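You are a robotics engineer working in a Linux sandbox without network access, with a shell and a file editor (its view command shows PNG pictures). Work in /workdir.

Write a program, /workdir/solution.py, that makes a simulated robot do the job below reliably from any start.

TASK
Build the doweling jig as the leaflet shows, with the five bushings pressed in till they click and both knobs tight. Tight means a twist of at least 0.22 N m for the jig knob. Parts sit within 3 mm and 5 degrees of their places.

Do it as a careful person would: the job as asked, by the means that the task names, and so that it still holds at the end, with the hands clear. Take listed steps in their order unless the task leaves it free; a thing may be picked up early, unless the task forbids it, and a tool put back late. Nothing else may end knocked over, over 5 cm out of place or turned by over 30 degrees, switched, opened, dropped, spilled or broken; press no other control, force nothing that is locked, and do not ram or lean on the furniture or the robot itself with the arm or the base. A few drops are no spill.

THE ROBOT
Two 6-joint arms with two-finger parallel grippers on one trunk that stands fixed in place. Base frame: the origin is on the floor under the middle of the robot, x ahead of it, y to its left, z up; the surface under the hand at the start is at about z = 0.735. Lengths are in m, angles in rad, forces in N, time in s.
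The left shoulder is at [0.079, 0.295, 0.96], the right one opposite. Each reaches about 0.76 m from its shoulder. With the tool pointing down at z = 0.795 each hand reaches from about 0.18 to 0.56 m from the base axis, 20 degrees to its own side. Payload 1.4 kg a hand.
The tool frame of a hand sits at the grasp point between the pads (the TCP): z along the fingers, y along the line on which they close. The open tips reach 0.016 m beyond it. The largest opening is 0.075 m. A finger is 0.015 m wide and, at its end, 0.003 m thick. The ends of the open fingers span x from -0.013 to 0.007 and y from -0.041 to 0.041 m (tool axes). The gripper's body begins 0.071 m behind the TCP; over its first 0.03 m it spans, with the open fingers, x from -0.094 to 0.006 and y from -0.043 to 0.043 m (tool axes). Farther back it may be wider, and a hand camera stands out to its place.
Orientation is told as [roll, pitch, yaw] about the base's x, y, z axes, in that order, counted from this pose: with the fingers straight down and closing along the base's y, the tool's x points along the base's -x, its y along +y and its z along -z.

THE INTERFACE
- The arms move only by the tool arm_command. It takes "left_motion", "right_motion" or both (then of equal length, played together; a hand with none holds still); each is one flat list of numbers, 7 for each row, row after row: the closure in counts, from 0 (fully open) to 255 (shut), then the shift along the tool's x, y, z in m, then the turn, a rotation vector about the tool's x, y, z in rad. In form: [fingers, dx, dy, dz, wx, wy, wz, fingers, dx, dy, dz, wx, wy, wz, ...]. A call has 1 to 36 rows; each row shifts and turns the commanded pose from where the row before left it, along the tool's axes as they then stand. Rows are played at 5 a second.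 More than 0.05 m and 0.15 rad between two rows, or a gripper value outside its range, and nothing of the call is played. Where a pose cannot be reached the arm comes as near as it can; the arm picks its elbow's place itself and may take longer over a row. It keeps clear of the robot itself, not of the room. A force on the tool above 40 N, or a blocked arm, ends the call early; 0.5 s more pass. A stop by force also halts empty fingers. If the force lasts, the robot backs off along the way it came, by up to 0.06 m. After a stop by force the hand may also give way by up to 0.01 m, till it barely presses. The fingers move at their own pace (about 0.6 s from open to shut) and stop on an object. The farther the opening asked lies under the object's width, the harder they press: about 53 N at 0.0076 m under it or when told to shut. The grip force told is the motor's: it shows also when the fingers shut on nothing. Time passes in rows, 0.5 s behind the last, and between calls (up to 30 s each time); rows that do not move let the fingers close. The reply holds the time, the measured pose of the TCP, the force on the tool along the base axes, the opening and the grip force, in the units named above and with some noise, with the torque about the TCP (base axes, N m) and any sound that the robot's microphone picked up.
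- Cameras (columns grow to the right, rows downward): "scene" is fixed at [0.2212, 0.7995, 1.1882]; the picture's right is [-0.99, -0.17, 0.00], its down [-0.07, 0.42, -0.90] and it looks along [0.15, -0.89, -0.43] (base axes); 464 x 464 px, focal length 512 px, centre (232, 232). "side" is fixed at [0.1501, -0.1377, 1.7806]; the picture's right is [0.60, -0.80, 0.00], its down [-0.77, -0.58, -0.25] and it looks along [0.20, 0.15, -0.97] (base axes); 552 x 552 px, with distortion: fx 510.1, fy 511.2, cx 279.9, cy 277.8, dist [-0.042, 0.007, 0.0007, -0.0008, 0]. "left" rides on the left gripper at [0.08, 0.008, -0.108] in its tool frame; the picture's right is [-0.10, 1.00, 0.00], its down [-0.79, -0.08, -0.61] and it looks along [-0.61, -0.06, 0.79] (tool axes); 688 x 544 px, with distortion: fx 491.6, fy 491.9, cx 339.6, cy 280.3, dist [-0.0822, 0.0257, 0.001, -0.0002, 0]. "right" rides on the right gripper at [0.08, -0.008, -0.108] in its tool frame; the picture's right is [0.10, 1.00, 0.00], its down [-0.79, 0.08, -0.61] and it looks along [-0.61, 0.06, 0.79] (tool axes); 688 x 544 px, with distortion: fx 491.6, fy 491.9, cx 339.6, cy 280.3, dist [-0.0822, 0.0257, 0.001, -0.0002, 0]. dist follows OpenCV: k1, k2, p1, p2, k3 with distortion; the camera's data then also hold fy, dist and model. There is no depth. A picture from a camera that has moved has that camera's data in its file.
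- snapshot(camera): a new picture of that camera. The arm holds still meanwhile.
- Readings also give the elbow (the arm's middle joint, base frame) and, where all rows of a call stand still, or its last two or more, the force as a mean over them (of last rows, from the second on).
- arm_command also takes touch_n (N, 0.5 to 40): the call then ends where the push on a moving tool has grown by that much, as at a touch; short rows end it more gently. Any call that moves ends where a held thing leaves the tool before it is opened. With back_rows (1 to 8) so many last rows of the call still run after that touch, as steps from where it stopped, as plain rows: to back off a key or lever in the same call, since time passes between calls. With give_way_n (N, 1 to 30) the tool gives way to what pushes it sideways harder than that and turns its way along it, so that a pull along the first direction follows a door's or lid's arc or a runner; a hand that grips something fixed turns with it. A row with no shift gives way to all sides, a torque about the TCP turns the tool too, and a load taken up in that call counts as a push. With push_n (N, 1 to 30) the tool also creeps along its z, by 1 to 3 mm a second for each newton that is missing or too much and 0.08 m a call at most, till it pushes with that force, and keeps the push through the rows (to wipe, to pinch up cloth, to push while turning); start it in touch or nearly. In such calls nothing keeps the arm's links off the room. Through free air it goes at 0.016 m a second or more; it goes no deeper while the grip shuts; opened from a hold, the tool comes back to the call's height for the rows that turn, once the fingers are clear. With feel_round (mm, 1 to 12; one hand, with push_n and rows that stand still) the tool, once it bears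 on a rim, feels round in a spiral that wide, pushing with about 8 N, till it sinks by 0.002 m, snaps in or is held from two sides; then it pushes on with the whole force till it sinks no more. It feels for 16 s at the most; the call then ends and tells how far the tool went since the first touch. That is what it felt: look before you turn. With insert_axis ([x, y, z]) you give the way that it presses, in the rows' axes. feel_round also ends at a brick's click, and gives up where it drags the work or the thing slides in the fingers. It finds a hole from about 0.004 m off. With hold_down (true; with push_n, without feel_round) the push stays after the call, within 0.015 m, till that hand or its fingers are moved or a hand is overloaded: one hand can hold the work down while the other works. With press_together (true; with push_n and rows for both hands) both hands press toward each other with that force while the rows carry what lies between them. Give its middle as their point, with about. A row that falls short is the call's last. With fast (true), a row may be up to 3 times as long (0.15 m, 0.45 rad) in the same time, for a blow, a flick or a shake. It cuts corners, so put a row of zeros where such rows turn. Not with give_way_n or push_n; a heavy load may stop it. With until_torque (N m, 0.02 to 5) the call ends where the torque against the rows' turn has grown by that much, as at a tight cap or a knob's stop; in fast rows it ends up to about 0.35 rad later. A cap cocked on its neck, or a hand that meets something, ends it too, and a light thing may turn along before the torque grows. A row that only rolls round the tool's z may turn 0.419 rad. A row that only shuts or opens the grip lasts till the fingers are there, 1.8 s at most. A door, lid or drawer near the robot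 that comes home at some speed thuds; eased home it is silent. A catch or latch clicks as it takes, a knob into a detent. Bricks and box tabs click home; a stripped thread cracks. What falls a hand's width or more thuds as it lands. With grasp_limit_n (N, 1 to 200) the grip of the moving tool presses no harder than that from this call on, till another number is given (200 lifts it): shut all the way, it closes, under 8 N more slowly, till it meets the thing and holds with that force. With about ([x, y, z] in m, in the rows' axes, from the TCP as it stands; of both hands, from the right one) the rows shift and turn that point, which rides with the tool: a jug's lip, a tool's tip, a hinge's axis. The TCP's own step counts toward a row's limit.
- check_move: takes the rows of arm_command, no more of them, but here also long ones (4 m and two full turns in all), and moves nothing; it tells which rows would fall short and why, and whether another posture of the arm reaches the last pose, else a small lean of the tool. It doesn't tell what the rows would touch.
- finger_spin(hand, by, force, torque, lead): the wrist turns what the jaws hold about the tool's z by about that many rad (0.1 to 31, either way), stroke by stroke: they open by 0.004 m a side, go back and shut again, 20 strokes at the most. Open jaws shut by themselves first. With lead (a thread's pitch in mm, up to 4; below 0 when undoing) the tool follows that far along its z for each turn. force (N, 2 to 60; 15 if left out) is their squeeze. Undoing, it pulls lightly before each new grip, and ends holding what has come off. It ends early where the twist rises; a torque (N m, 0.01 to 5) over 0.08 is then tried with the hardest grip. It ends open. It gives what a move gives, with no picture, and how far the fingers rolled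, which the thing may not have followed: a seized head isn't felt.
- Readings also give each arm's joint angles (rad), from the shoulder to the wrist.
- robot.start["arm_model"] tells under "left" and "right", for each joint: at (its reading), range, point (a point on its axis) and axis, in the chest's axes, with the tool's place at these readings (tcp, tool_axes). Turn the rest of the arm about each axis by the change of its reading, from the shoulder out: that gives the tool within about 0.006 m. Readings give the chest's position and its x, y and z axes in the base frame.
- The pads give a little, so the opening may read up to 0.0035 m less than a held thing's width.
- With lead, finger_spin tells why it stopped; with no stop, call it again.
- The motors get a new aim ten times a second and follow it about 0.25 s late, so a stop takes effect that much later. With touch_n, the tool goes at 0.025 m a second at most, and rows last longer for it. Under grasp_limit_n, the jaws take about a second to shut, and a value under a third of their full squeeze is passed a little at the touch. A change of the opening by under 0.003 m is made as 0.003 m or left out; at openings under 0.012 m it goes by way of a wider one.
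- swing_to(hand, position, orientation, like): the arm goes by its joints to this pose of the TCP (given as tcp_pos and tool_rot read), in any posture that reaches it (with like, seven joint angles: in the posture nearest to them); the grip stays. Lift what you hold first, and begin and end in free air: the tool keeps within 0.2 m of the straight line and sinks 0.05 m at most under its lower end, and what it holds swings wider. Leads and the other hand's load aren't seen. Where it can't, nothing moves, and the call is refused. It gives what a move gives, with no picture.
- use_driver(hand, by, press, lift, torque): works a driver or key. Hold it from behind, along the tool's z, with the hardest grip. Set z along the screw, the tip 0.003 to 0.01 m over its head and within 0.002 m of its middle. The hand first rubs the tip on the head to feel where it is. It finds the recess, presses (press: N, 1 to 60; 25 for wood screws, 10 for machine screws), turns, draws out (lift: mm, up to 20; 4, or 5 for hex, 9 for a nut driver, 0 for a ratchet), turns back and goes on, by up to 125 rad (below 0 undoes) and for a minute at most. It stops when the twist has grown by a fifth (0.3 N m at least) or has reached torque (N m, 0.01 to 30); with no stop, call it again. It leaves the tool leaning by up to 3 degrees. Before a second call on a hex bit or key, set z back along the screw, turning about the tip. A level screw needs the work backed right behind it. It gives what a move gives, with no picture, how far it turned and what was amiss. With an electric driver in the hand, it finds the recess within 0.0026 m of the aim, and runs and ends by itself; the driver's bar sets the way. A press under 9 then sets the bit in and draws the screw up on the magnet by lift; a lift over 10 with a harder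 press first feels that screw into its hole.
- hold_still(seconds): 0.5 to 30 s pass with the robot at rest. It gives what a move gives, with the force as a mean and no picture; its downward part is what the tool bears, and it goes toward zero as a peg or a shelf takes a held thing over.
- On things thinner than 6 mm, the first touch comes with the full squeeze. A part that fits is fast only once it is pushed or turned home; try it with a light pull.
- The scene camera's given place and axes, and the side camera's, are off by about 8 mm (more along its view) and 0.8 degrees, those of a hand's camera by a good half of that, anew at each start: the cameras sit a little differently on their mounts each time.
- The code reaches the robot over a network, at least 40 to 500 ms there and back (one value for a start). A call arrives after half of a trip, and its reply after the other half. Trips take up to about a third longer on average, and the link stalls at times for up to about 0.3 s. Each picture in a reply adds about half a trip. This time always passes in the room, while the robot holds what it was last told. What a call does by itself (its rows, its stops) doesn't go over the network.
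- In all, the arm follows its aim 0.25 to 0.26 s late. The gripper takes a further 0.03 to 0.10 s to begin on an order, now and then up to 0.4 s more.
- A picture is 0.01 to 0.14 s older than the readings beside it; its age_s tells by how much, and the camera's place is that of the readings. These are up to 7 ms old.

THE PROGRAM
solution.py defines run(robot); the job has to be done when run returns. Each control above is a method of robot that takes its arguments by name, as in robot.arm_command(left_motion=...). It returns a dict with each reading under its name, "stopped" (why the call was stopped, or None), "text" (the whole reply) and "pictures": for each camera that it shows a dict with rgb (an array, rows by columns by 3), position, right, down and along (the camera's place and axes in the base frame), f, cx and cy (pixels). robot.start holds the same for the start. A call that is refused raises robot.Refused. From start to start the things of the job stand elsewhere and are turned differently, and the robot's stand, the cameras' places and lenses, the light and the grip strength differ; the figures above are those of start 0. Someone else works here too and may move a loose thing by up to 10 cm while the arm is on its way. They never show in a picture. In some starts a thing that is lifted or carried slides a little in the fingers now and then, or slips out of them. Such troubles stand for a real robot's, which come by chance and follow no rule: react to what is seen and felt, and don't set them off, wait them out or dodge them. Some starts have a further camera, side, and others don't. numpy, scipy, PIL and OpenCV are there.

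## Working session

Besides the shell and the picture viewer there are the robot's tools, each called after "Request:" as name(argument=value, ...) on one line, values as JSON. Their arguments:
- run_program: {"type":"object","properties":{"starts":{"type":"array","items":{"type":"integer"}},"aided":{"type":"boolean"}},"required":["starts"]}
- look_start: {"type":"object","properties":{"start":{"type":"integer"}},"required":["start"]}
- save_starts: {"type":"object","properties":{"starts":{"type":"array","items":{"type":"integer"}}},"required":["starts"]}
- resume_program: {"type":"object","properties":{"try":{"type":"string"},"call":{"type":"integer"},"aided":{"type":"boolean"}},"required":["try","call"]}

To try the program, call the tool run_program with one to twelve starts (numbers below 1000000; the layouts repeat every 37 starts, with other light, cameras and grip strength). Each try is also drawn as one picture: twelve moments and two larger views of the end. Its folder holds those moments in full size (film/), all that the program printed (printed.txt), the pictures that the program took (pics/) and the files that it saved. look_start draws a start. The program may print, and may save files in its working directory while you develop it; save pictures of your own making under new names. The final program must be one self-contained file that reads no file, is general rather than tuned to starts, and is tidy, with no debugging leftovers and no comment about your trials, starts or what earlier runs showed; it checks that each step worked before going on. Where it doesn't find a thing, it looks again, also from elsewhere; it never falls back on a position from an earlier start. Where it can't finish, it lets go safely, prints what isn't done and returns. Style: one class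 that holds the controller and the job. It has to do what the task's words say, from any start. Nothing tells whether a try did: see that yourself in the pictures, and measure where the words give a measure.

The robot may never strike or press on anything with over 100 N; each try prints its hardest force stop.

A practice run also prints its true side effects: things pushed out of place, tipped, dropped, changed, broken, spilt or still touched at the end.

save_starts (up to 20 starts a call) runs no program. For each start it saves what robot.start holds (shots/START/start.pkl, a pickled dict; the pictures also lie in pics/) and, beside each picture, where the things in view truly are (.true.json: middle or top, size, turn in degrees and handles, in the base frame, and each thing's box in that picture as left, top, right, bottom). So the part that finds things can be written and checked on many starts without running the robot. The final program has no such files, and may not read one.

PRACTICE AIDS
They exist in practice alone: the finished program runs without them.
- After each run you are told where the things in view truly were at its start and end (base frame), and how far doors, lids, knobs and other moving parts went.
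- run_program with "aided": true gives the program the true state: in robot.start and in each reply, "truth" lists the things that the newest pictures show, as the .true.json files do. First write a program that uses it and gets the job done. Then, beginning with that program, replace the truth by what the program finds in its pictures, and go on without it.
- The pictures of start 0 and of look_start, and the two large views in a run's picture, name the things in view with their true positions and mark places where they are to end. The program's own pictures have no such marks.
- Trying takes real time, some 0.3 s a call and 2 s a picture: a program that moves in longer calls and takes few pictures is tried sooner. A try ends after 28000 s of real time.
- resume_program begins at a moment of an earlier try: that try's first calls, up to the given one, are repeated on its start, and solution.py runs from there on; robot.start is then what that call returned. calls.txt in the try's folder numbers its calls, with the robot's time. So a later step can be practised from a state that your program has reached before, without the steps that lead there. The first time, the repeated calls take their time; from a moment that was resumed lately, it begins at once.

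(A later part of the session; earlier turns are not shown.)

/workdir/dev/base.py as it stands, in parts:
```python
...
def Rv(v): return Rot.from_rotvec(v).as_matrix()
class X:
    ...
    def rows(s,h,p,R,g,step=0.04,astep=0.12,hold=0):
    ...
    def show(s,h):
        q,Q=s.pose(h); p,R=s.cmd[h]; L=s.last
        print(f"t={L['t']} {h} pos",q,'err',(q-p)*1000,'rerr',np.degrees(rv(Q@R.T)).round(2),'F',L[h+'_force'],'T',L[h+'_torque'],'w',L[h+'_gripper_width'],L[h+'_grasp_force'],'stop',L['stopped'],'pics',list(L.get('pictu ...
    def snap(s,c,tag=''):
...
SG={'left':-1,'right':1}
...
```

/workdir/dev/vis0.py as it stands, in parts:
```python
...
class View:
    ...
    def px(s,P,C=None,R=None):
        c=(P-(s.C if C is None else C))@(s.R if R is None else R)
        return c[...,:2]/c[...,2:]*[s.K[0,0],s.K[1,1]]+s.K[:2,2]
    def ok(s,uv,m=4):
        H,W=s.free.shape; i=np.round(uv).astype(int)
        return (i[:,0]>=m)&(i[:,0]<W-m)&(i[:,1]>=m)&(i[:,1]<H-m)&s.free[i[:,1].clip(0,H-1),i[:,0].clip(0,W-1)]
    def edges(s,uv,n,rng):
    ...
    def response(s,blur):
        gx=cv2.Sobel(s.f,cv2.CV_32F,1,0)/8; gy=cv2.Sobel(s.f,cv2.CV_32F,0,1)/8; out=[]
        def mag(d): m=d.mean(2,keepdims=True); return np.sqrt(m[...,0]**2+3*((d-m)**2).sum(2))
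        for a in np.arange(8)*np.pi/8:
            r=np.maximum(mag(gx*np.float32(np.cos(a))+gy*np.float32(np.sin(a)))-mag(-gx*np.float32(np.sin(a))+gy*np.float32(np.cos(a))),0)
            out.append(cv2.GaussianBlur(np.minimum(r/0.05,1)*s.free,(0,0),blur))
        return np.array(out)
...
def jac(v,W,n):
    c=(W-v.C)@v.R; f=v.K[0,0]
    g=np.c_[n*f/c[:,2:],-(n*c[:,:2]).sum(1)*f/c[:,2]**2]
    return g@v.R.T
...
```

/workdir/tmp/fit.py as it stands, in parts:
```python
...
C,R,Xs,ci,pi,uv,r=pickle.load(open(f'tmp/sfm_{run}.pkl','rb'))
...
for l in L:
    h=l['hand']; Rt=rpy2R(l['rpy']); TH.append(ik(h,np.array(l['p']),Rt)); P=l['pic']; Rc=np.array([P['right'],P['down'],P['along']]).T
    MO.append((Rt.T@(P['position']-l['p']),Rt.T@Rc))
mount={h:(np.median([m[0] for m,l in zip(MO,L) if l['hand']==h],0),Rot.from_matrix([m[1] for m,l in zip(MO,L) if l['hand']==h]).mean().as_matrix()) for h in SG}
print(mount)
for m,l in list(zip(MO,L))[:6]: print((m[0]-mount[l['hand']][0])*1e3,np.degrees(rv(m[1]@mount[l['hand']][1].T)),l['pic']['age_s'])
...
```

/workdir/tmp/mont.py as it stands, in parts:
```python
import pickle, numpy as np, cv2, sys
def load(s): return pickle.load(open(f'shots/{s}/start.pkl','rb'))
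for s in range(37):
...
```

View /workdir/tmp/m.png

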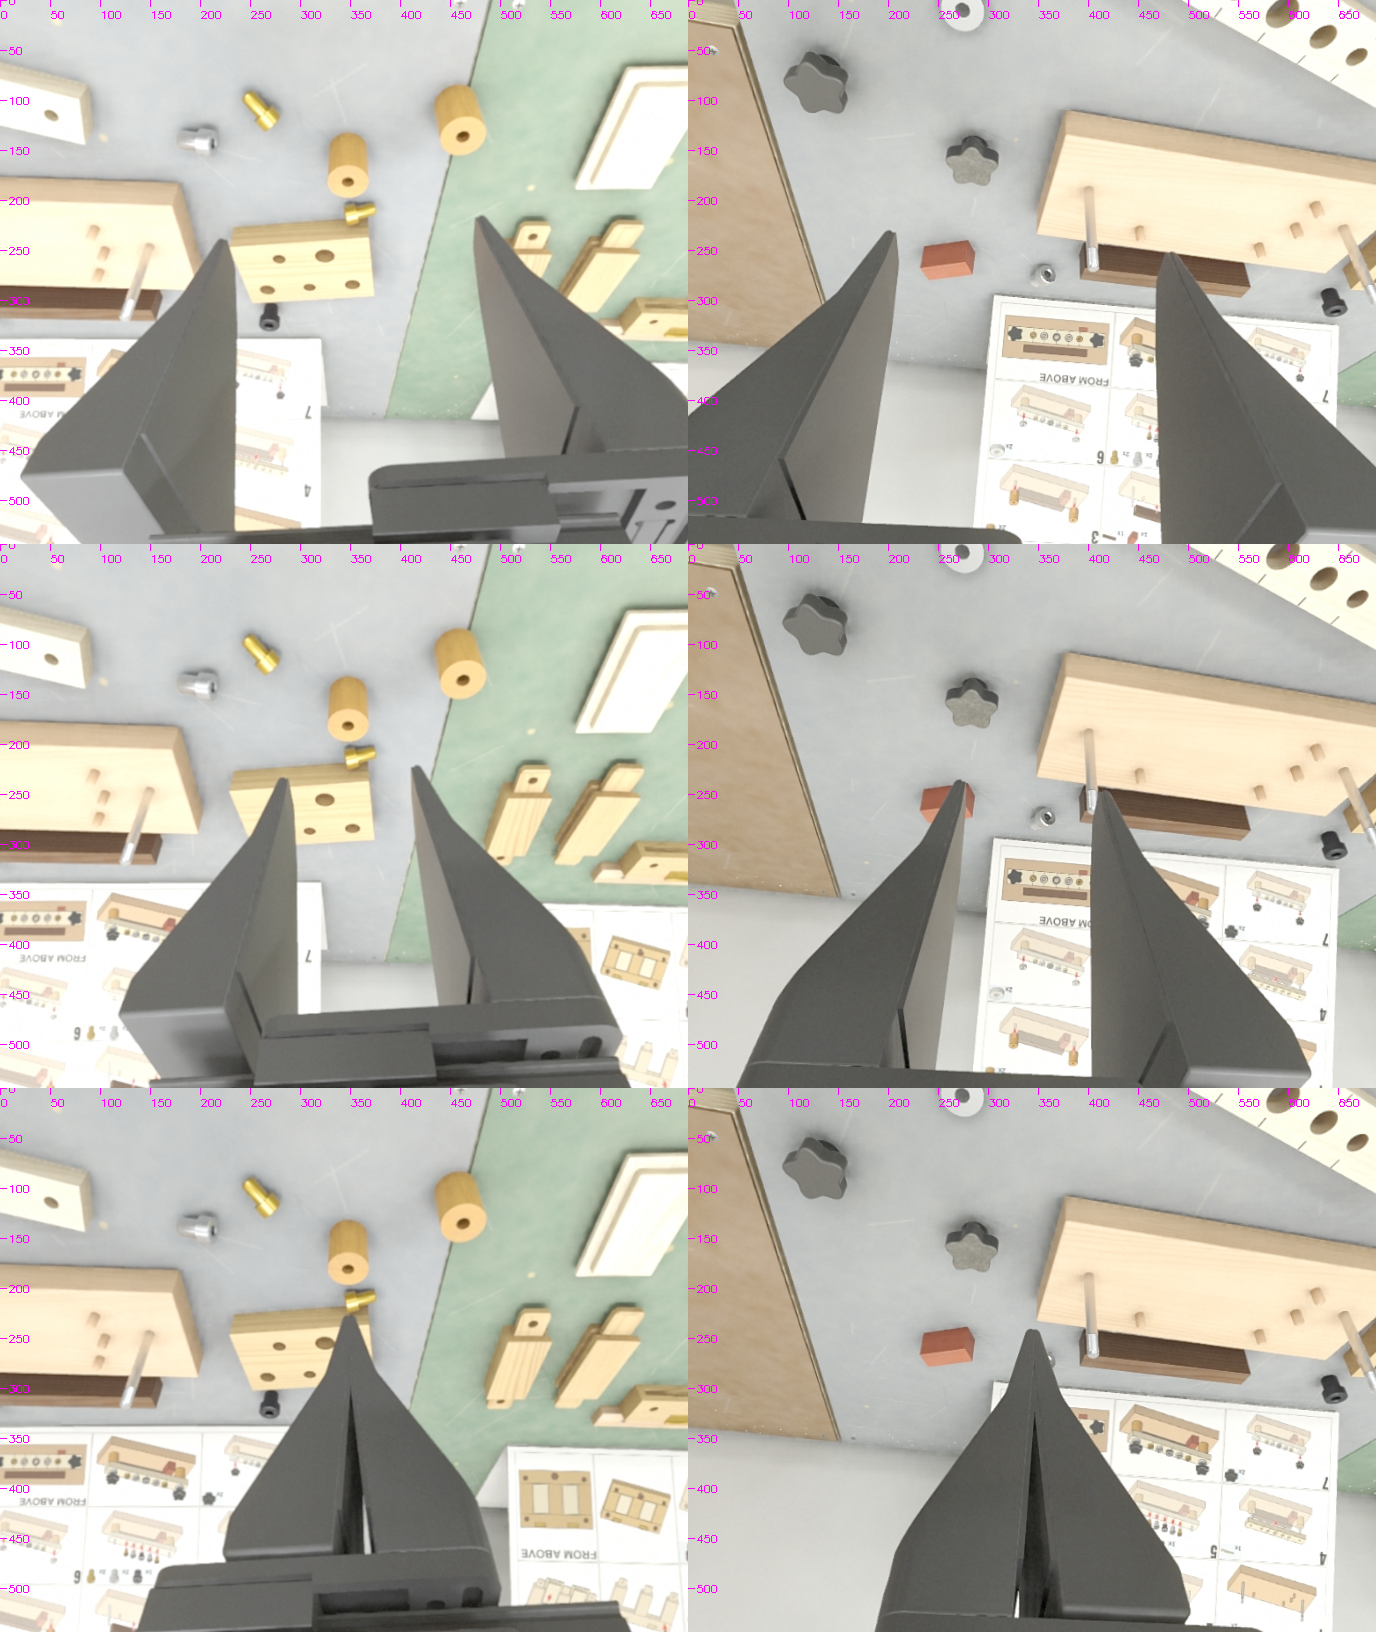

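```bash
cd /workdir; cat > tmp/fing.py <<'E'
import sys; sys.path.insert(0,'dev')
from vis0 import *
L=pickle.load(open('runs/006_start3/log.pkl','rb'))[:6]
MT={'left':(np.array([79.85,8,-108.36])*1e-3,Rv(np.radians([-28.4416,-31.3733,91.7781]))),'right':(np.array([79.87,-8,-107.04])*1e-3,Rv(np.radians([-30.5675,-27.727,81.1094])))}
# angle phi in the x-z plane from +z toward -x ; t = y/rho
phi=np.radians(np.arange(28,62,0.25)); t=np.arange(-0.75,0.75,0.001)
for h in SG:
    E={}
    for l in L:
        if l['hand']!=h: continue
        v=View(l['pic']); v.C,v.R=MT[h]
        D=np.stack(np.broadcast_arrays(-np.sin(phi)[:,None],t[None],np.cos(phi)[:,None]),-1)
        uv=v.px(v.C+D).astype(np.float32)
        g=cv2.remap(v.rgb.astype(np.float32),uv[...,0],uv[...,1],cv2.INTER_LINEAR,borderMode=cv2.BORDER_REPLICATE)
        dark=(g.max(2)<112)&(g.max(2)-g.min(2)<22)
        n,lab,st,_=cv2.connectedComponentsWithStats(cv2.morphologyEx(dark.astype(np.uint8),cv2.MORPH_OPEN,np.ones((1,5),np.uint8)))
        big=np.isin(lab,[i for i in range(1,n) if st[i,4]>3000])
        gg=g.mean(2); dg=abs(np.gradient(gg,axis=1)); rows=[]
        c0=int((0.75-v.C[1]/0.13)/0.001)
        for r in range(len(phi)):
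            a=np.where(big[r,:c0])[0]; b=np.where(big[r,c0:])[0]+c0
            if len(a)==0 or len(b)==0: rows.append([np.nan]*4); continue
            e=[]
            for i in(a[0],a[-1],b[0],b[-1]):
                k=np.arange(max(i-5,0),min(i+6,len(t))); w=dg[r,k]**2; e.append((t[k]*w).sum()/w.sum())
            rows.append(e)
        E[round(l['w'],3)]=np.array(rows)
    print(h)
    A,B,Cc=E[0.075],E[0.037],E[0.0]
    for r in range(0,len(phi)):
        if np.isnan(A[r,0]) or (r%6 and not np.isnan(A[r-3,0])): continue
        s='%.2f'%np.degrees(phi[r])
        for k,(sg,O,dw) in enumerate(((-1,Cc,0.0749),(-1,B,0.0379),(1,B,0.0379),(1,Cc,0.0749))):
            rho=sg*dw/2/(A[r,k]-O[r,k]); P=MT[h][0]+rho*np.array([-np.sin(phi[r]),A[r,k],np.cos(phi[r])]); P[1]-=sg*0.0749/2
            s+=' | %6.1f %6.1f %6.1f'%tuple(P*1e3)
        print(s)
E
python3 tmp/fing.py
sed -e "s/TH.append(ik(h,np.array(l\['p'\]),Rt)); //" tmp/fit.py | sed -e "s/^print(mount)/for l in L:\n    h=l['hand']; P=l['pic']; Rt=Rot.from_matrix(np.array([P['right'],P['down'],P['along']]).T).as_matrix()@mount[h][1].T; TH.append(ik(h,P['position']-Rt@mount[h][0],Rt))/" > tmp/fit2.py; python3 tmp/fit2.py 005_start6 | tail -9 | grep rms
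```

```text
left
31.75 |    nan    nan    nan |   -0.3    1.3   21.1 |    1.7    3.1   17.9 |    nan    nan    nan
32.00 |    nan    nan    nan |    0.1    2.7   19.3 |    0.5    3.2   18.5 |    nan    nan    nan
32.25 |    nan    nan    nan |   -0.5    2.8   19.0 |    0.4    3.1   17.6 |    nan    nan    nan
32.50 |    nan    nan    nan |   -1.4    2.7   19.2 |    2.3    2.7   13.3 |    nan    nan    nan
34.00 |    nan    nan    nan |   -6.1    2.7   19.0 |    2.7    2.9    6.0 |    nan    nan    nan
35.50 |    3.7   -1.5   -1.6 |  -10.8    2.7   18.7 |    1.8    3.3    1.1 |    4.6    7.8   -2.9
37.00 |    3.4   -2.6   -6.9 |  -13.7    2.6   15.8 |  -12.8    6.4   14.6 |    4.6    8.8   -8.4
38.50 |    3.9   -3.7  -12.9 |  -16.5    2.7   12.7 |  -19.5    6.4   16.6 |    4.6   10.1  -13.7
40.00 |    3.6   -5.9  -17.5 |  -18.0    3.2    8.2 |  -25.9    5.8   17.7 |    5.0   12.1  -19.1
41.50 |    3.7   -7.8  -22.3 |  -21.4    3.0    6.1 |  -20.2    3.1    4.7 |    5.1   14.0  -23.9
43.00 |    3.6   -9.7  -26.6 |  -23.9    2.9    2.9 |  -23.1    3.3    2.0 |    4.2   16.0  -27.2
44.50 |    3.7  -11.4  -30.9 |  -26.4    2.8   -0.2 |  -25.7    3.5   -0.9 |    4.9   17.5  -32.1
46.00 |    3.5  -13.1  -34.6 |  -28.9    2.6   -3.3 |  -44.0    8.5   11.3 |    4.6   19.2  -35.7
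47.50 |    3.3  -14.8  -38.2 |  -31.6    2.4   -6.2 |  -31.5    4.0   -6.3 |    4.9   20.7  -39.7
49.00 |    3.4  -16.1  -41.9 |  -38.2    1.4   -5.8 |  -38.2    5.4   -5.7 |    4.8   22.2  -43.1
50.50 |    3.5  -17.6  -45.4 |  -37.3    2.0  -11.8 |  -35.6    4.2  -13.2 |    4.7   23.5  -46.4
52.00 |    3.6  -18.9  -48.8 |  -39.3    2.1  -15.3 |  -53.4    8.6   -4.2 |    4.1   24.7  -49.1
53.50 |    3.5  -20.3  -51.8 |  -42.8    1.7  -17.6 |  -52.5    7.7  -10.4 |    2.8   25.8  -51.3
55.00 |    3.3  -20.5  -54.8 |  -45.1    1.6  -20.8 |  -78.8   10.9    2.8 |   18.9   26.0  -65.7
56.50 |    3.3  -20.5  -57.7 |  -47.9    1.4  -23.8 |  -58.5    8.0  -16.8 |    nan    nan    nan
58.00 |  -79.6  -50.0   -8.8 |  -50.6    1.2  -26.8 |  -57.2    7.2  -22.7 |   21.8   21.6  -72.1
59.50 | -626.9 -353.0  307.9 |    6.4   21.0  -65.1 | -391.9  -45.8  169.5 |   20.6   21.9  -73.4
61.00 | -3150.7 -1669.5 1682.4 |    6.6   21.4  -67.7 | -510.0  -51.1  218.6 |   19.4   22.2  -74.8
right
33.25 |    7.2   -1.4    3.8 |    9.3    1.1    0.6 |    6.5   -0.4    4.8 |    8.7    2.0    1.6
33.50 |    7.1   -1.7    2.9 |    4.7    0.7    6.5 |    5.4   -0.1    5.4 |    8.8    2.2    0.4
33.75 |    7.1   -1.8    1.8 |    3.0    0.4    8.0 |    4.4    0.1    6.0 |    8.8    2.4   -0.7
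34.00 |    7.2   -2.0    0.8 |    1.7    0.2    8.9 |    3.2    0.4    6.7 |    8.7    2.6   -1.5
35.50 |    7.2   -3.0   -5.1 |   -5.1   -0.5   12.0 |   -2.0    0.8    7.7 |    6.1    5.3   -3.6
37.00 |    7.0   -4.0  -10.3 |   -8.7   -0.2   10.5 |   -5.1    0.5    5.8 |    6.7    5.8   -9.9
38.50 |    7.2   -4.8  -15.7 |   -8.2    0.8    3.7 |   -8.2    0.8    3.7 |    8.5    5.5  -17.3
40.00 |    7.1   -5.7  -20.4 |  -10.8    0.8    1.0 |  -10.6    0.7    0.8 |    8.8    6.3  -22.3
41.50 |    7.3   -7.1  -25.0 |  -13.3    0.8   -1.7 |  -13.2    0.8   -1.9 |    8.9    7.7  -26.8
43.00 |    5.1   -9.9  -26.9 |   13.4    9.6  -35.8 |  -14.7    0.4   -5.6 |    8.9    9.5  -31.0
44.50 |    7.1  -10.5  -33.0 |   11.7    9.6  -37.7 |  -18.1    0.8   -7.4 |    8.7   11.2  -34.6
46.00 |    7.1  -12.1  -36.7 |    9.7    9.4  -39.2 |  -20.1    0.9  -10.5 |    9.0   12.6  -38.6
47.50 |    1.6  -16.8  -35.4 |    8.9    9.6  -42.0 |  -22.7    1.1  -13.0 |    8.9   14.1  -42.0
49.00 |    7.1  -15.0  -43.8 |    7.5    9.6  -44.1 |  -25.4    1.3  -15.5 |    9.0   15.5  -45.4
50.50 |    7.1  -16.4  -47.1 |  -28.4    0.2  -17.8 |  -27.8    1.6  -18.3 |    8.9   16.9  -48.5
52.00 |    7.0  -17.7  -50.1 |  -30.7    0.1  -20.7 |  -30.3    1.8  -21.0 |    8.9   18.2  -51.6
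53.50 |    7.0  -18.9  -53.1 |  -33.3   -0.1  -23.3 |  -32.7    2.0  -23.7 |    9.0   19.4  -54.6
55.00 |    6.9  -20.1  -56.0 |  -35.9   -0.3  -26.0 |  -35.7    2.3  -26.1 |    6.3   21.7  -55.5
56.50 |   27.6  -17.4  -72.5 |  -38.5   -0.4  -28.7 |  -39.1    2.7  -28.3 |    1.0   25.2  -54.8
57.00 |   27.0  -17.7  -72.7 |  -39.3   -0.4  -29.7 |  -43.0    3.5  -27.2 |   -0.5   26.1  -54.8
58.75 |   24.8  -18.7  -73.6 |  -41.8   -0.5  -33.2 |  -41.2    2.5  -33.6 |   -7.0   30.4  -54.3
59.00 |   24.7  -18.8  -73.9 |  -42.2   -0.5  -33.7 |  -41.9    2.6  -33.9 |   -7.3   30.6  -54.6
59.50 |   24.1  -18.9  -74.2 |  -43.3   -0.6  -34.5 |  -42.3    2.6  -35.1 |   -8.6   31.2  -54.9
61.00 |   23.1  -19.1  -75.5 |  -45.4   -0.7  -37.6 |  -45.2    2.8  -37.7 |  -11.2   32.4  -56.5
61.25 |   22.9  -19.1  -75.8 |  -46.3   -0.8  -37.8 |  -45.6    2.8  -38.2 |  -11.6   32.5  -56.9
(0, 0) rms mm [0.7253 0.5825 0.6462] deg [0.1098 0.123  0.1101] gauge [ 0.0094  0.0152 -0.0027  0.0044 -0.0252  0.0176  0.0244]
(1, 0) rms mm [0.6103 0.504  0.3388] deg [0.0639 0.0755 0.116 ] gauge [ 0.0071  0.0129 -0.0067  0.0001 -0.0165  0.0169  0.0242]
(1, 1) rms mm [0.6112 0.5029 0.327 ] deg [0.0626 0.0596 0.1171] gauge [ 0.0069  0.0129 -0.0073 -0.0004 -0.0156  0.0169  0.024 ]/workdir/tmp/fing.py:25: RuntimeWarning: invalid value encountered in scalar divide
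  k=np.arange(max(i-5,0),min(i+6,len(t))); w=dg[r,k]**2; e.append((t[k]*w).sum()/w.sum())
```

```bash
cd /workdir
cat > tmp/t.py <<'E'
import sys; sys.path.insert(0,'dev')
from vis0 import *
L=pickle.load(open('runs/006_start3/log.pkl','rb'))
for l in L[:6:2]+L[1:6:2]: print(l['hand'],l['p'],l['rpy'],l['q'],l['pic']['position'],l['pic']['along'])
L=pickle.load(open('runs/005_start43/log.pkl','rb'))+pickle.load(open('runs/005_start6/log.pkl','rb'))
def crop(i,x,y,w=130,s=4):
    im=L[i]['pic']['rgb'][::-1,::-1,::-1]; x=int(x/0.8);y=int(y/0.8); y0=min(max(0,y-w//2),544-w); x0=min(max(0,x-w//2),688-w)
    return cv2.resize(im[y0:y0+w,x0:x0+w],(400,400),interpolation=cv2.INTER_CUBIC)
n=62
ims=[crop(n+53,95,395),crop(n+52,170,400),crop(56,410,255),crop(57,225,280),crop(n+27,265,315),crop(n+27,50,90),crop(58,365,345,170),crop(n+26,278,268)]
cv2.imwrite('tmp/m.png',np.vstack([np.hstack(ims[:4]),np.hstack(ims[4:])]))
E
python3 tmp/t.py
```

```text
left [0.3961, 0.2025, 0.9715] [-0.002, -0.297, -0.001] [0.286, 0.194, 0.0, 1.637, 1.025, 1.651, 0.272] [0.2882 0.2115 1.0516] [ 0.8142 -0.0641 -0.5771]
left [0.3963, 0.2028, 0.9716] [-0.004, -0.297, -0.002] [0.284, 0.194, 0.0, 1.637, 1.025, 1.649, 0.272] [0.2884 0.2119 1.0517] [ 0.8142 -0.0643 -0.577 ]
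left [0.3965, 0.2025, 0.9717] [-0.003, -0.299, -0.002] [0.286, 0.194, 0.0, 1.635, 1.025, 1.649, 0.272] [0.2886 0.2116 1.0518] [ 0.8145 -0.0649 -0.5765]
right [0.3958, -0.2494, 0.9746] [0.0, -0.297, 0.003] [0.152, 0.15, 0.0, 1.676, 1.021, 1.613, 0.141] [ 0.2881 -0.2587  1.0534] [ 0.8143  0.0629 -0.5771]
right [0.397, -0.2497, 0.9749] [0.002, -0.298, 0.003] [0.15, 0.154, 0.0, 1.672, 1.021, 1.613, 0.14] [ 0.2891 -0.2591  1.0535] [ 0.8148  0.0628 -0.5763]
right [0.397, -0.2495, 0.975] [0.002, -0.298, 0.003] [0.15, 0.154, 0.0, 1.672, 1.021, 1.613, 0.14] [ 0.2892 -0.2589  1.0536] [ 0.815   0.0632 -0.576 ]
```

View /workdir/tmp/m.png

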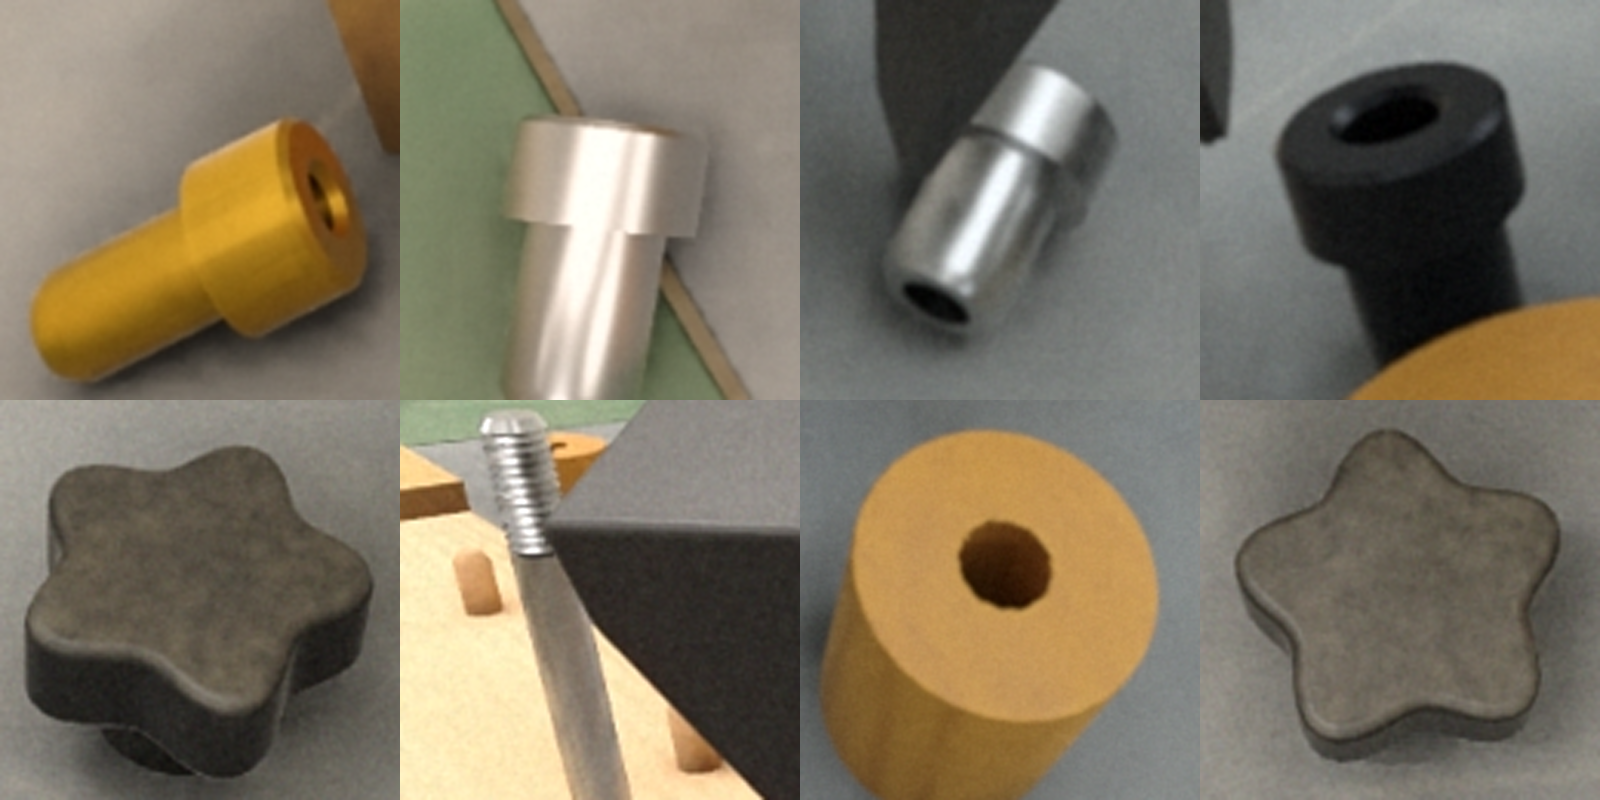

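```bash
cd /workdir; cat > dev/a_geom.py <<'E'
from types import SimpleNamespace as Record

import cv2
import numpy as np
from scipy.spatial.transform import Rotation

MM = 1e-3
DEG = np.pi / 180
UP = np.array([0.0, 0.0, 1.0])
TABLE = 0.735
HANDS = ("left", "right")
SIDE = {"left": 1.0, "right": -1.0}

# ---------------------------------------------------------------- poses (4 x 4)


def rot_x(a):
    c, s = np.cos(a), np.sin(a)
    return np.array([[1, 0, 0], [0, c, -s], [0, s, c]])


def rot_y(a):
    c, s = np.cos(a), np.sin(a)
    return np.array([[c, 0, s], [0, 1, 0], [-s, 0, c]])


def rot_z(a):
    c, s = np.cos(a), np.sin(a)
    return np.array([[c, -s, 0], [s, c, 0], [0, 0, 1]])


def rot(vector):
    return cv2.Rodrigues(np.asarray(vector, float))[0]


def rot_vector(matrix):
    return Rotation.from_matrix(matrix).as_rotvec()


def pose(position=(0, 0, 0), axes=np.eye(3)):
    out = np.eye(4)
    out[:3, :3], out[:3, 3] = axes, position
    return out


def inverse(frame):
    return pose(-frame[:3, :3].T @ frame[:3, 3], frame[:3, :3].T)


def place(frame, points):
    return np.asarray(points) @ frame[:3, :3].T + frame[:3, 3]


def local(frame, points):
    return (np.asarray(points) - frame[:3, 3]) @ frame[:3, :3]


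def shifted(frame, offset):
    return pose(frame[:3, 3] + offset, frame[:3, :3])


def twisted(frame, twist):
    """The frame shifted by twist[:3] and turned about its own origin by twist[3:]."""
    return pose(frame[:3, 3] + twist[:3], rot(twist[3:]) @ frame[:3, :3])


def twist_between(a, b):
    return np.r_[b[:3, 3] - a[:3, 3], rot_vector(b[:3, :3] @ a[:3, :3].T)]


def heading(vector):
    return np.arctan2(vector[1], vector[0])


def wrap(angle, period=2 * np.pi):
    return (angle + period / 2) % period - period / 2


def norm(vector):
    return float(np.linalg.norm(vector))


# ---------------------------------------------------------------- the arms

DOWN = np.diag([-1.0, 1.0, -1.0])
LINKS = np.array([[20, 0, 0], [0, 0, 264], [245, 0, 60], [0, 0, -74], [0, 0, 0], [-44, 0, -166.3]]) * MM
JOINT_LOW = np.array([-2.5, -1.535, -1.535, -3.106, -1.535, -2.059])
JOINT_HIGH = np.array([2.5, 2.059, 1.483, -0.035, 1.535, 2.059])
FOREARM, ELBOW_BEND = np.hypot(0.245, 0.06), np.arctan2(0.245, 0.06)


def shoulder(hand):
    return np.array([0.06, 0.3 * SIDE[hand], 0.96])


def chain(hand, joints):
    """The tool's pose, and a point on and the direction of each joint's axis."""
    at, axes, points, directions = shoulder(hand), np.eye(3), [], []
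    for turn, axis, angle, link in zip((rot_z, rot_y, rot_y, rot_y, rot_x, rot_z), (2, 1, 1, 1, 0, 2), joints, LINKS):
        axes = axes @ turn(angle)
        points.append(at)
        directions.append(axes[:, axis])
        at = at + axes @ link
    return pose(at, axes @ DOWN), np.array(points), np.array(directions)


def solve_joints(hand, tool):
    """Elbow-up joint angles for a tool pose; past its reach the arm is stretched out."""
    axes = tool[:3, :3] @ DOWN
    wrist = tool[:3, 3] - axes @ LINKS[5] - shoulder(hand)
    swing = heading(wrist)
    rest = rot_z(-swing) @ axes
    pitch = np.arctan2(rest[0, 2], rest[2, 2])
    x, _, z = rot_z(-swing) @ wrist - LINKS[0] - rot_y(pitch) @ LINKS[3]
    upper = LINKS[1, 2]
    bend = np.arccos(np.clip((x * x + z * z - upper**2 - FOREARM**2) / (2 * upper * FOREARM), -1, 1))
    lift = np.arctan2(x, z) - np.arctan2(FOREARM * np.sin(bend), upper + FOREARM * np.cos(bend))
    elbow = bend - ELBOW_BEND
    return np.array([swing, lift, elbow, pitch - lift - elbow,
                     np.arcsin(np.clip(-rest[1, 2], -1, 1)), np.arctan2(rest[1, 0], rest[1, 1])])


def joint_margin(joints):
    """How far (rad) the posture is from a joint's end or a stretched elbow."""
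    return min((joints - JOINT_LOW).min(), (JOINT_HIGH - joints).min(), 0.5 * (joints[2] + ELBOW_BEND - 0.25))


# An arm's calibration: 6 joint zero errors, the camera's shift and turn on its mount, and 5 gains
# for the sag and play of the joints under the arm's weight.
CALIBRATION_MEAN = np.r_[np.zeros(12), np.array([0.04, 0.2, 0.25, 0.3, 0.3]) * DEG]
CALIBRATION_SPREAD = np.r_[np.full(6, 2.5 * DEG), np.full(3, 6 * MM), np.full(3, 0.45 * DEG),
                           np.array([0.03, 0.1, 0.1, 0.3, 0.3]) * DEG]
JOINT_PLAY = np.array([0.15, 0.08, 0.1, 0.2, 0.2, 0.25]) * DEG


def error_basis(hand, joints):
    """The matrix that turns a calibration into the joints' errors in this posture."""
    tool, points, directions = chain(hand, joints)
    weights = ((points[1] + points[2]) / 2, 11.8), ((points[2] + points[3]) / 2, 9.8), (points[3], 4.4), \
        (points[4], 3.9), (place(tool, (-0.044, 0, -0.11)), 6.9)
    load = [sum(w * ((at[0] - points[j, 0]) * directions[j, 1] - (at[1] - points[j, 1]) * directions[j, 0])
                for at, w in weights[j - 1:]) for j in (1, 3, 4)]
    basis = np.eye(6, len(CALIBRATION_MEAN))
    basis[[1, 3, 4, 3, 4], 12 + np.arange(5)] = load[0], np.tanh(load[1] / 0.1), np.tanh(load[2] / 0.1), *load[1:]
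    return basis


E
cat > dev/b_shapes.py <<'E'
# ---------------------------------------------------------------- shapes (given in mm)


def block(length, width, bottom, top):
    return Record(kind="block", low=np.array([-length / 2, -width / 2, bottom]) * MM,
                  high=np.array([length / 2, width / 2, top]) * MM)


def drum(diameter, bottom, top, x=0, y=0, rims=(True, True), lobes=0):
    return Record(kind="drum", at=np.array([x, y]) * MM, radius=diameter / 2 * MM, bottom=bottom * MM, top=top * MM,
                  rims=rims, lobes=lobes * MM)


def ring(diameter, z, x=0, y=0, facing=1):
    return Record(kind="ring", at=np.array([x, y]) * MM, radius=diameter / 2 * MM, z=z * MM, facing=facing)


def outline(shape, eye, step):
    """Points and tangents of the edges of a shape that face the eye, all in the shape's frame."""
    points, tangents = [], []

    def line(a, b):
        count = max(2, int(norm(b - a) / step))
        points.append(a + (np.arange(count)[:, None] + 0.5) / count * (b - a))
        tangents.append(np.tile((b - a) / norm(b - a), (count, 1)))

    for solid in shape:
        if solid.kind == "block":
            ends = np.array([solid.low, solid.high])
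            faces = np.array([eye < solid.low, eye > solid.high])
            for a, b, c in (0, 1, 2), (1, 2, 0), (2, 0, 1):
                for i, j in np.ndindex(2, 2):
                    if faces[i, b] or faces[j, c]:
                        edge = ends.copy()
                        edge[:, b], edge[:, c] = ends[i, b], ends[j, c]
                        line(*edge)
            continue
        angle = np.linspace(0, 2 * np.pi, max(12, int(9 * solid.radius / step)), endpoint=False)
        out, along = np.c_[np.cos(angle), np.sin(angle), 0 * angle], np.c_[-np.sin(angle), np.cos(angle), 0 * angle]
        if solid.kind == "ring":
            if (eye[2] - solid.z) * solid.facing > 0.2 * norm(eye - (*solid.at, solid.z)):
                points.append(out * solid.radius + (*solid.at, solid.z))
                tangents.append(along)
            continue
        radius = solid.radius + solid.lobes * np.cos(5 * angle)[:, None]
        along = along * radius - out * 5 * solid.lobes * np.sin(5 * angle)[:, None]
        rim, along = out * radius + (*solid.at, 0), along / np.linalg.norm(along, axis=1, keepdims=True)
        wall = (eye[0] - rim[:, 0]) * along[:, 1] > (eye[1] - rim[:, 1]) * along[:, 0]
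        for z, cap, drawn in zip((solid.bottom, solid.top), (eye[2] < solid.bottom, eye[2] > solid.top), solid.rims):
            if drawn:
                points.append(rim[wall | cap] + z * UP)
                tangents.append(along[wall | cap])
        away = eye[:2] - solid.at
        if not solid.lobes and norm(away) > 0.25 * abs(eye[2] - solid.top) + solid.radius:
            for a in heading(away) + np.array([-1, 1]) * np.arccos(solid.radius / norm(away)):
                foot = solid.at + solid.radius * np.array([np.cos(a), np.sin(a)])
                line(np.r_[foot, solid.bottom], np.r_[foot, solid.top])
    return np.vstack(points), np.vstack(tangents)


def crossed(shape, points, eye, grow=-0.4 * MM):
    """Which of the lines of sight from these points to the eye pass through the shape."""
    sight = eye - points
    sight[abs(sight) < 1e-9] = 1e-9
    hit = np.zeros(len(points), bool)
    for solid in shape:
        if solid.kind == "block":
            a, b = (solid.low - grow - points) / sight, (solid.high + grow - points) / sight
            enter, leave = np.minimum(a, b).max(1), np.maximum(a, b).min(1)
        elif solid.kind == "drum":
            a, b = (solid.bottom - grow - points[:, 2]) / sight[:, 2], (solid.top + grow - points[:, 2]) / sight[:, 2]
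            off, flat = points[:, :2] - solid.at, sight[:, :2]
            square = (flat**2).sum(1)
            middle = -(off * flat).sum(1) / square
            radius = solid.radius + grow
            if solid.lobes:
                where = off + flat * b[:, None]
                radius = radius + solid.lobes * np.cos(5 * np.arctan2(where[:, 1], where[:, 0]))
            half = np.sqrt(np.maximum(middle**2 - ((off**2).sum(1) - radius**2) / square, 0))
            enter, leave = np.maximum(np.minimum(a, b), middle - half), np.minimum(np.maximum(a, b), middle + half)
        else:
            continue
        hit |= np.minimum(leave, 1) > np.maximum(enter, 0) + 1e-7
    return hit


def distance_to(shape, points):
    """Distance from each point to the shape (negative inside)."""
    best = np.full(len(points), np.inf)
    for solid in shape:
        if solid.kind == "block":
            gap = np.maximum(solid.low - points, points - solid.high)
        elif solid.kind == "drum":
            gap = np.c_[np.hypot(*(points[:, :2] - solid.at).T) - solid.radius - solid.lobes,
                        np.maximum(solid.bottom - points[:, 2], points[:, 2] - solid.top)]
        else:
            continue
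        best = np.minimum(best, np.linalg.norm(np.maximum(gap, 0), axis=1) + np.minimum(gap.max(1), 0))
    return best


E
cat > tmp/fing2.py <<'E'
import sys; sys.path.insert(0,'dev')
from vis0 import *
MT={'left':(np.array([79.85,8,-108.36])*1e-3,Rv(np.radians([-28.4416,-31.3733,91.7781]))),'right':(np.array([79.87,-8,-107.04])*1e-3,Rv(np.radians([-30.5675,-27.727,81.1094])))}
ZS=np.array([16,10,0,-13,-30,-50.]); ZB=np.array([16,5,-10,-30.])
def model(m,w):
    P=[]
    for sg in(-1,1):
        z=np.linspace(14.5,-50,40); P.append(np.c_[7+0*z,sg*(w/2+np.interp(-z,-ZS,m[:6])),z])
        if w>25:
            z=np.linspace(15,-28,25); P.append(np.c_[np.interp(-z,-ZB,m[6:10]),sg*(w/2+np.interp(-z,-ZB,[0,0,m[10],m[11]])),z])
            x=np.linspace(5,-6,8); P.append(np.c_[x,sg*(w/2+0*x),16+0*x])
        y=np.linspace(0.4,1.0,4); P.append(np.c_[7+0*y,sg*(w/2+y),m[12]+0*y])
    T=np.vstack([np.gradient(p,axis=0) for p in P]); return np.vstack(P)*1e-3,T
cams=[]
for s in range(37):
    d=pickle.load(open(f'shots/{s}/start.pkl','rb'))
    for h in SG:
        vs=[(View(d['pictures'][h]),d[h+'_gripper_width']*1e3)]
        if s==3: vs+=[(View(l['pic']),l['w']*1e3) for l in pickle.load(open('runs/006_start3/log.pkl','rb'))[:6] if l['hand']==h]*3
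        cams.append(dict(h=h,vs=vs,x=np.zeros(6),s=s))
m=np.array([1.5,2.4,4,6.3,12.8,21,-8,-17.7,-31,-48.5,0,0,15.7])
def setc(c,v): v.C=MT[c['h']][0]+c['x'][:3]; v.R=Rv(c['x'][3:])@MT[c['h']][1]
def nrm(v,P,T): uv=v.px(P); t=v.px(P+T*1e-5)-uv; t/=np.linalg.norm(t,axis=1,keepdims=True); return uv,np.c_[-t[:,1],t[:,0]]
for c in cams:
    v,w=c['vs'][0]; setc(c,v); P,T=model(m,w); uv,n=nrm(v,P,T); b=np.round(np.arctan2(n[:,1],n[:,0])/(np.pi/8)).astype(int)%8
    rs=v.response(2.0); g=np.arange(-16,16.1,1)*1e-3; D=np.stack(np.meshgrid(g,g,g[::2]),-1).reshape(-1,3)@v.R.T
    q=np.round(v.px(P[None,::2]-D[:,None])).astype(int); s=rs[b[None,::2],q[...,1].clip(0,543),q[...,0].clip(0,687)].mean(1); c['x'][:3]=D[s.argmax()]
for rng in(6,5,4,3,3,2,2,2):
    N=len(cams); H=np.zeros((13+6*N,)*2); g=np.zeros(len(H)); allr=[]
    for i,c in enumerate(cams):
        for v,w in c['vs']:
            setc(c,v); P,T=model(m,w); uv,n=nrm(v,P,T); off,mag=v.edges(uv,n,rng); G=jac(v,P,n)
            Jm=np.array([(G*(model(m+np.eye(13)[k]*0.01,w)[0]-P)).sum(1)/0.01 for k in range(13)]).T
            J=np.c_[Jm,-G,-np.cross(P-v.C,G)]; wt=np.minimum(mag/0.1,1)/(1+(off/(rng/3))**2)*v.ok(uv); ix=np.r_[:13,13+6*i+np.arange(6)]
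            H[np.ix_(ix,ix)]+=J.T@(J*wt[:,None]); g[ix]+=J.T@(wt*off); allr.append(np.median(abs(off)))
        pw=1/np.array([0.005]*3+[0.006]*3)**2; ix=13+6*i+np.arange(6); H[ix,ix]+=pw; g[ix]-=pw*c['x']
    H[:13,:13]+=np.eye(13)*3; d=np.linalg.solve(H,g); m+=d[:13]
    for i,c in enumerate(cams): c['x']+=d[13+6*i:][:6]
print(m,np.round(allr,2))
for h in SG:
    X=np.array([c['x'] for c in cams if c['h']==h])*np.r_[[1e3]*3,[57.3]*3]; print(h,X.mean(0),X.std(0),abs(X).max(0))
for s in(3,6): print([c['x']*np.r_[[1e3]*3,[57.3]*3] for c in cams if c['s']==s])
E
python3 tmp/fing2.py
```

```text
[  0.3758   2.4208   4.0943   6.3981  13.4451  21.7374  -5.3541 -15.9414 -27.4132 -45.5641   0.3203   1.5813  13.2746] [0.14 0.13 0.14 0.15 0.18 0.19 0.24 0.23 0.91 0.7  0.23 0.91 0.7  0.23 0.91 0.7  0.2  0.2  0.94 0.73 0.2  0.94 0.73 0.2  0.94 0.73 0.16 0.18 0.22 0.14 0.18
 0.16 0.2  0.18 0.14 0.16 0.19 0.19 0.14 0.18 0.19 0.15 0.14 0.12 0.2  0.16 0.19 0.21 0.16 0.16 0.88 0.15 0.2  0.19 0.22 0.15 0.14 0.2  0.18 0.18 0.17 0.11
 0.2  0.15 0.18 0.15 0.18 0.14 0.15 0.17 0.19 0.19 0.15 0.17 0.16 0.14 0.13 0.17 0.17 0.16 0.21 0.2  0.14 0.2  0.13 0.23 0.14 0.13 0.17 0.22 0.16 0.15]
left [-0.3385 -0.5539  0.9455 -0.1936  0.1319 -0.0305] [2.9814 3.3426 3.9398 0.2393 0.2294 0.2259] [ 6.9281 11.5605  9.7477  0.665   0.6279  0.4781]
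right [-0.4446  0.1234 -1.0594  0.1146  0.1326  0.0356] [4.0266 2.5277 4.8914 0.2105 0.2913 0.2223] [8.9935 5.5234 9.5454 0.5231 0.73   0.611 ]
[array([ 3.1586, -2.8064, -1.5407, -0.0553, -0.0987,  0.301 ]), array([-0.5217,  0.4895,  8.9661,  0.1157,  0.0287,  0.611 ])]
[array([-2.5854,  1.6941, -1.4131, -0.2356,  0.0299, -0.1745]), array([ 5.9005,  1.2802, -8.0694, -0.1829,  0.1275,  0.1451])]
```

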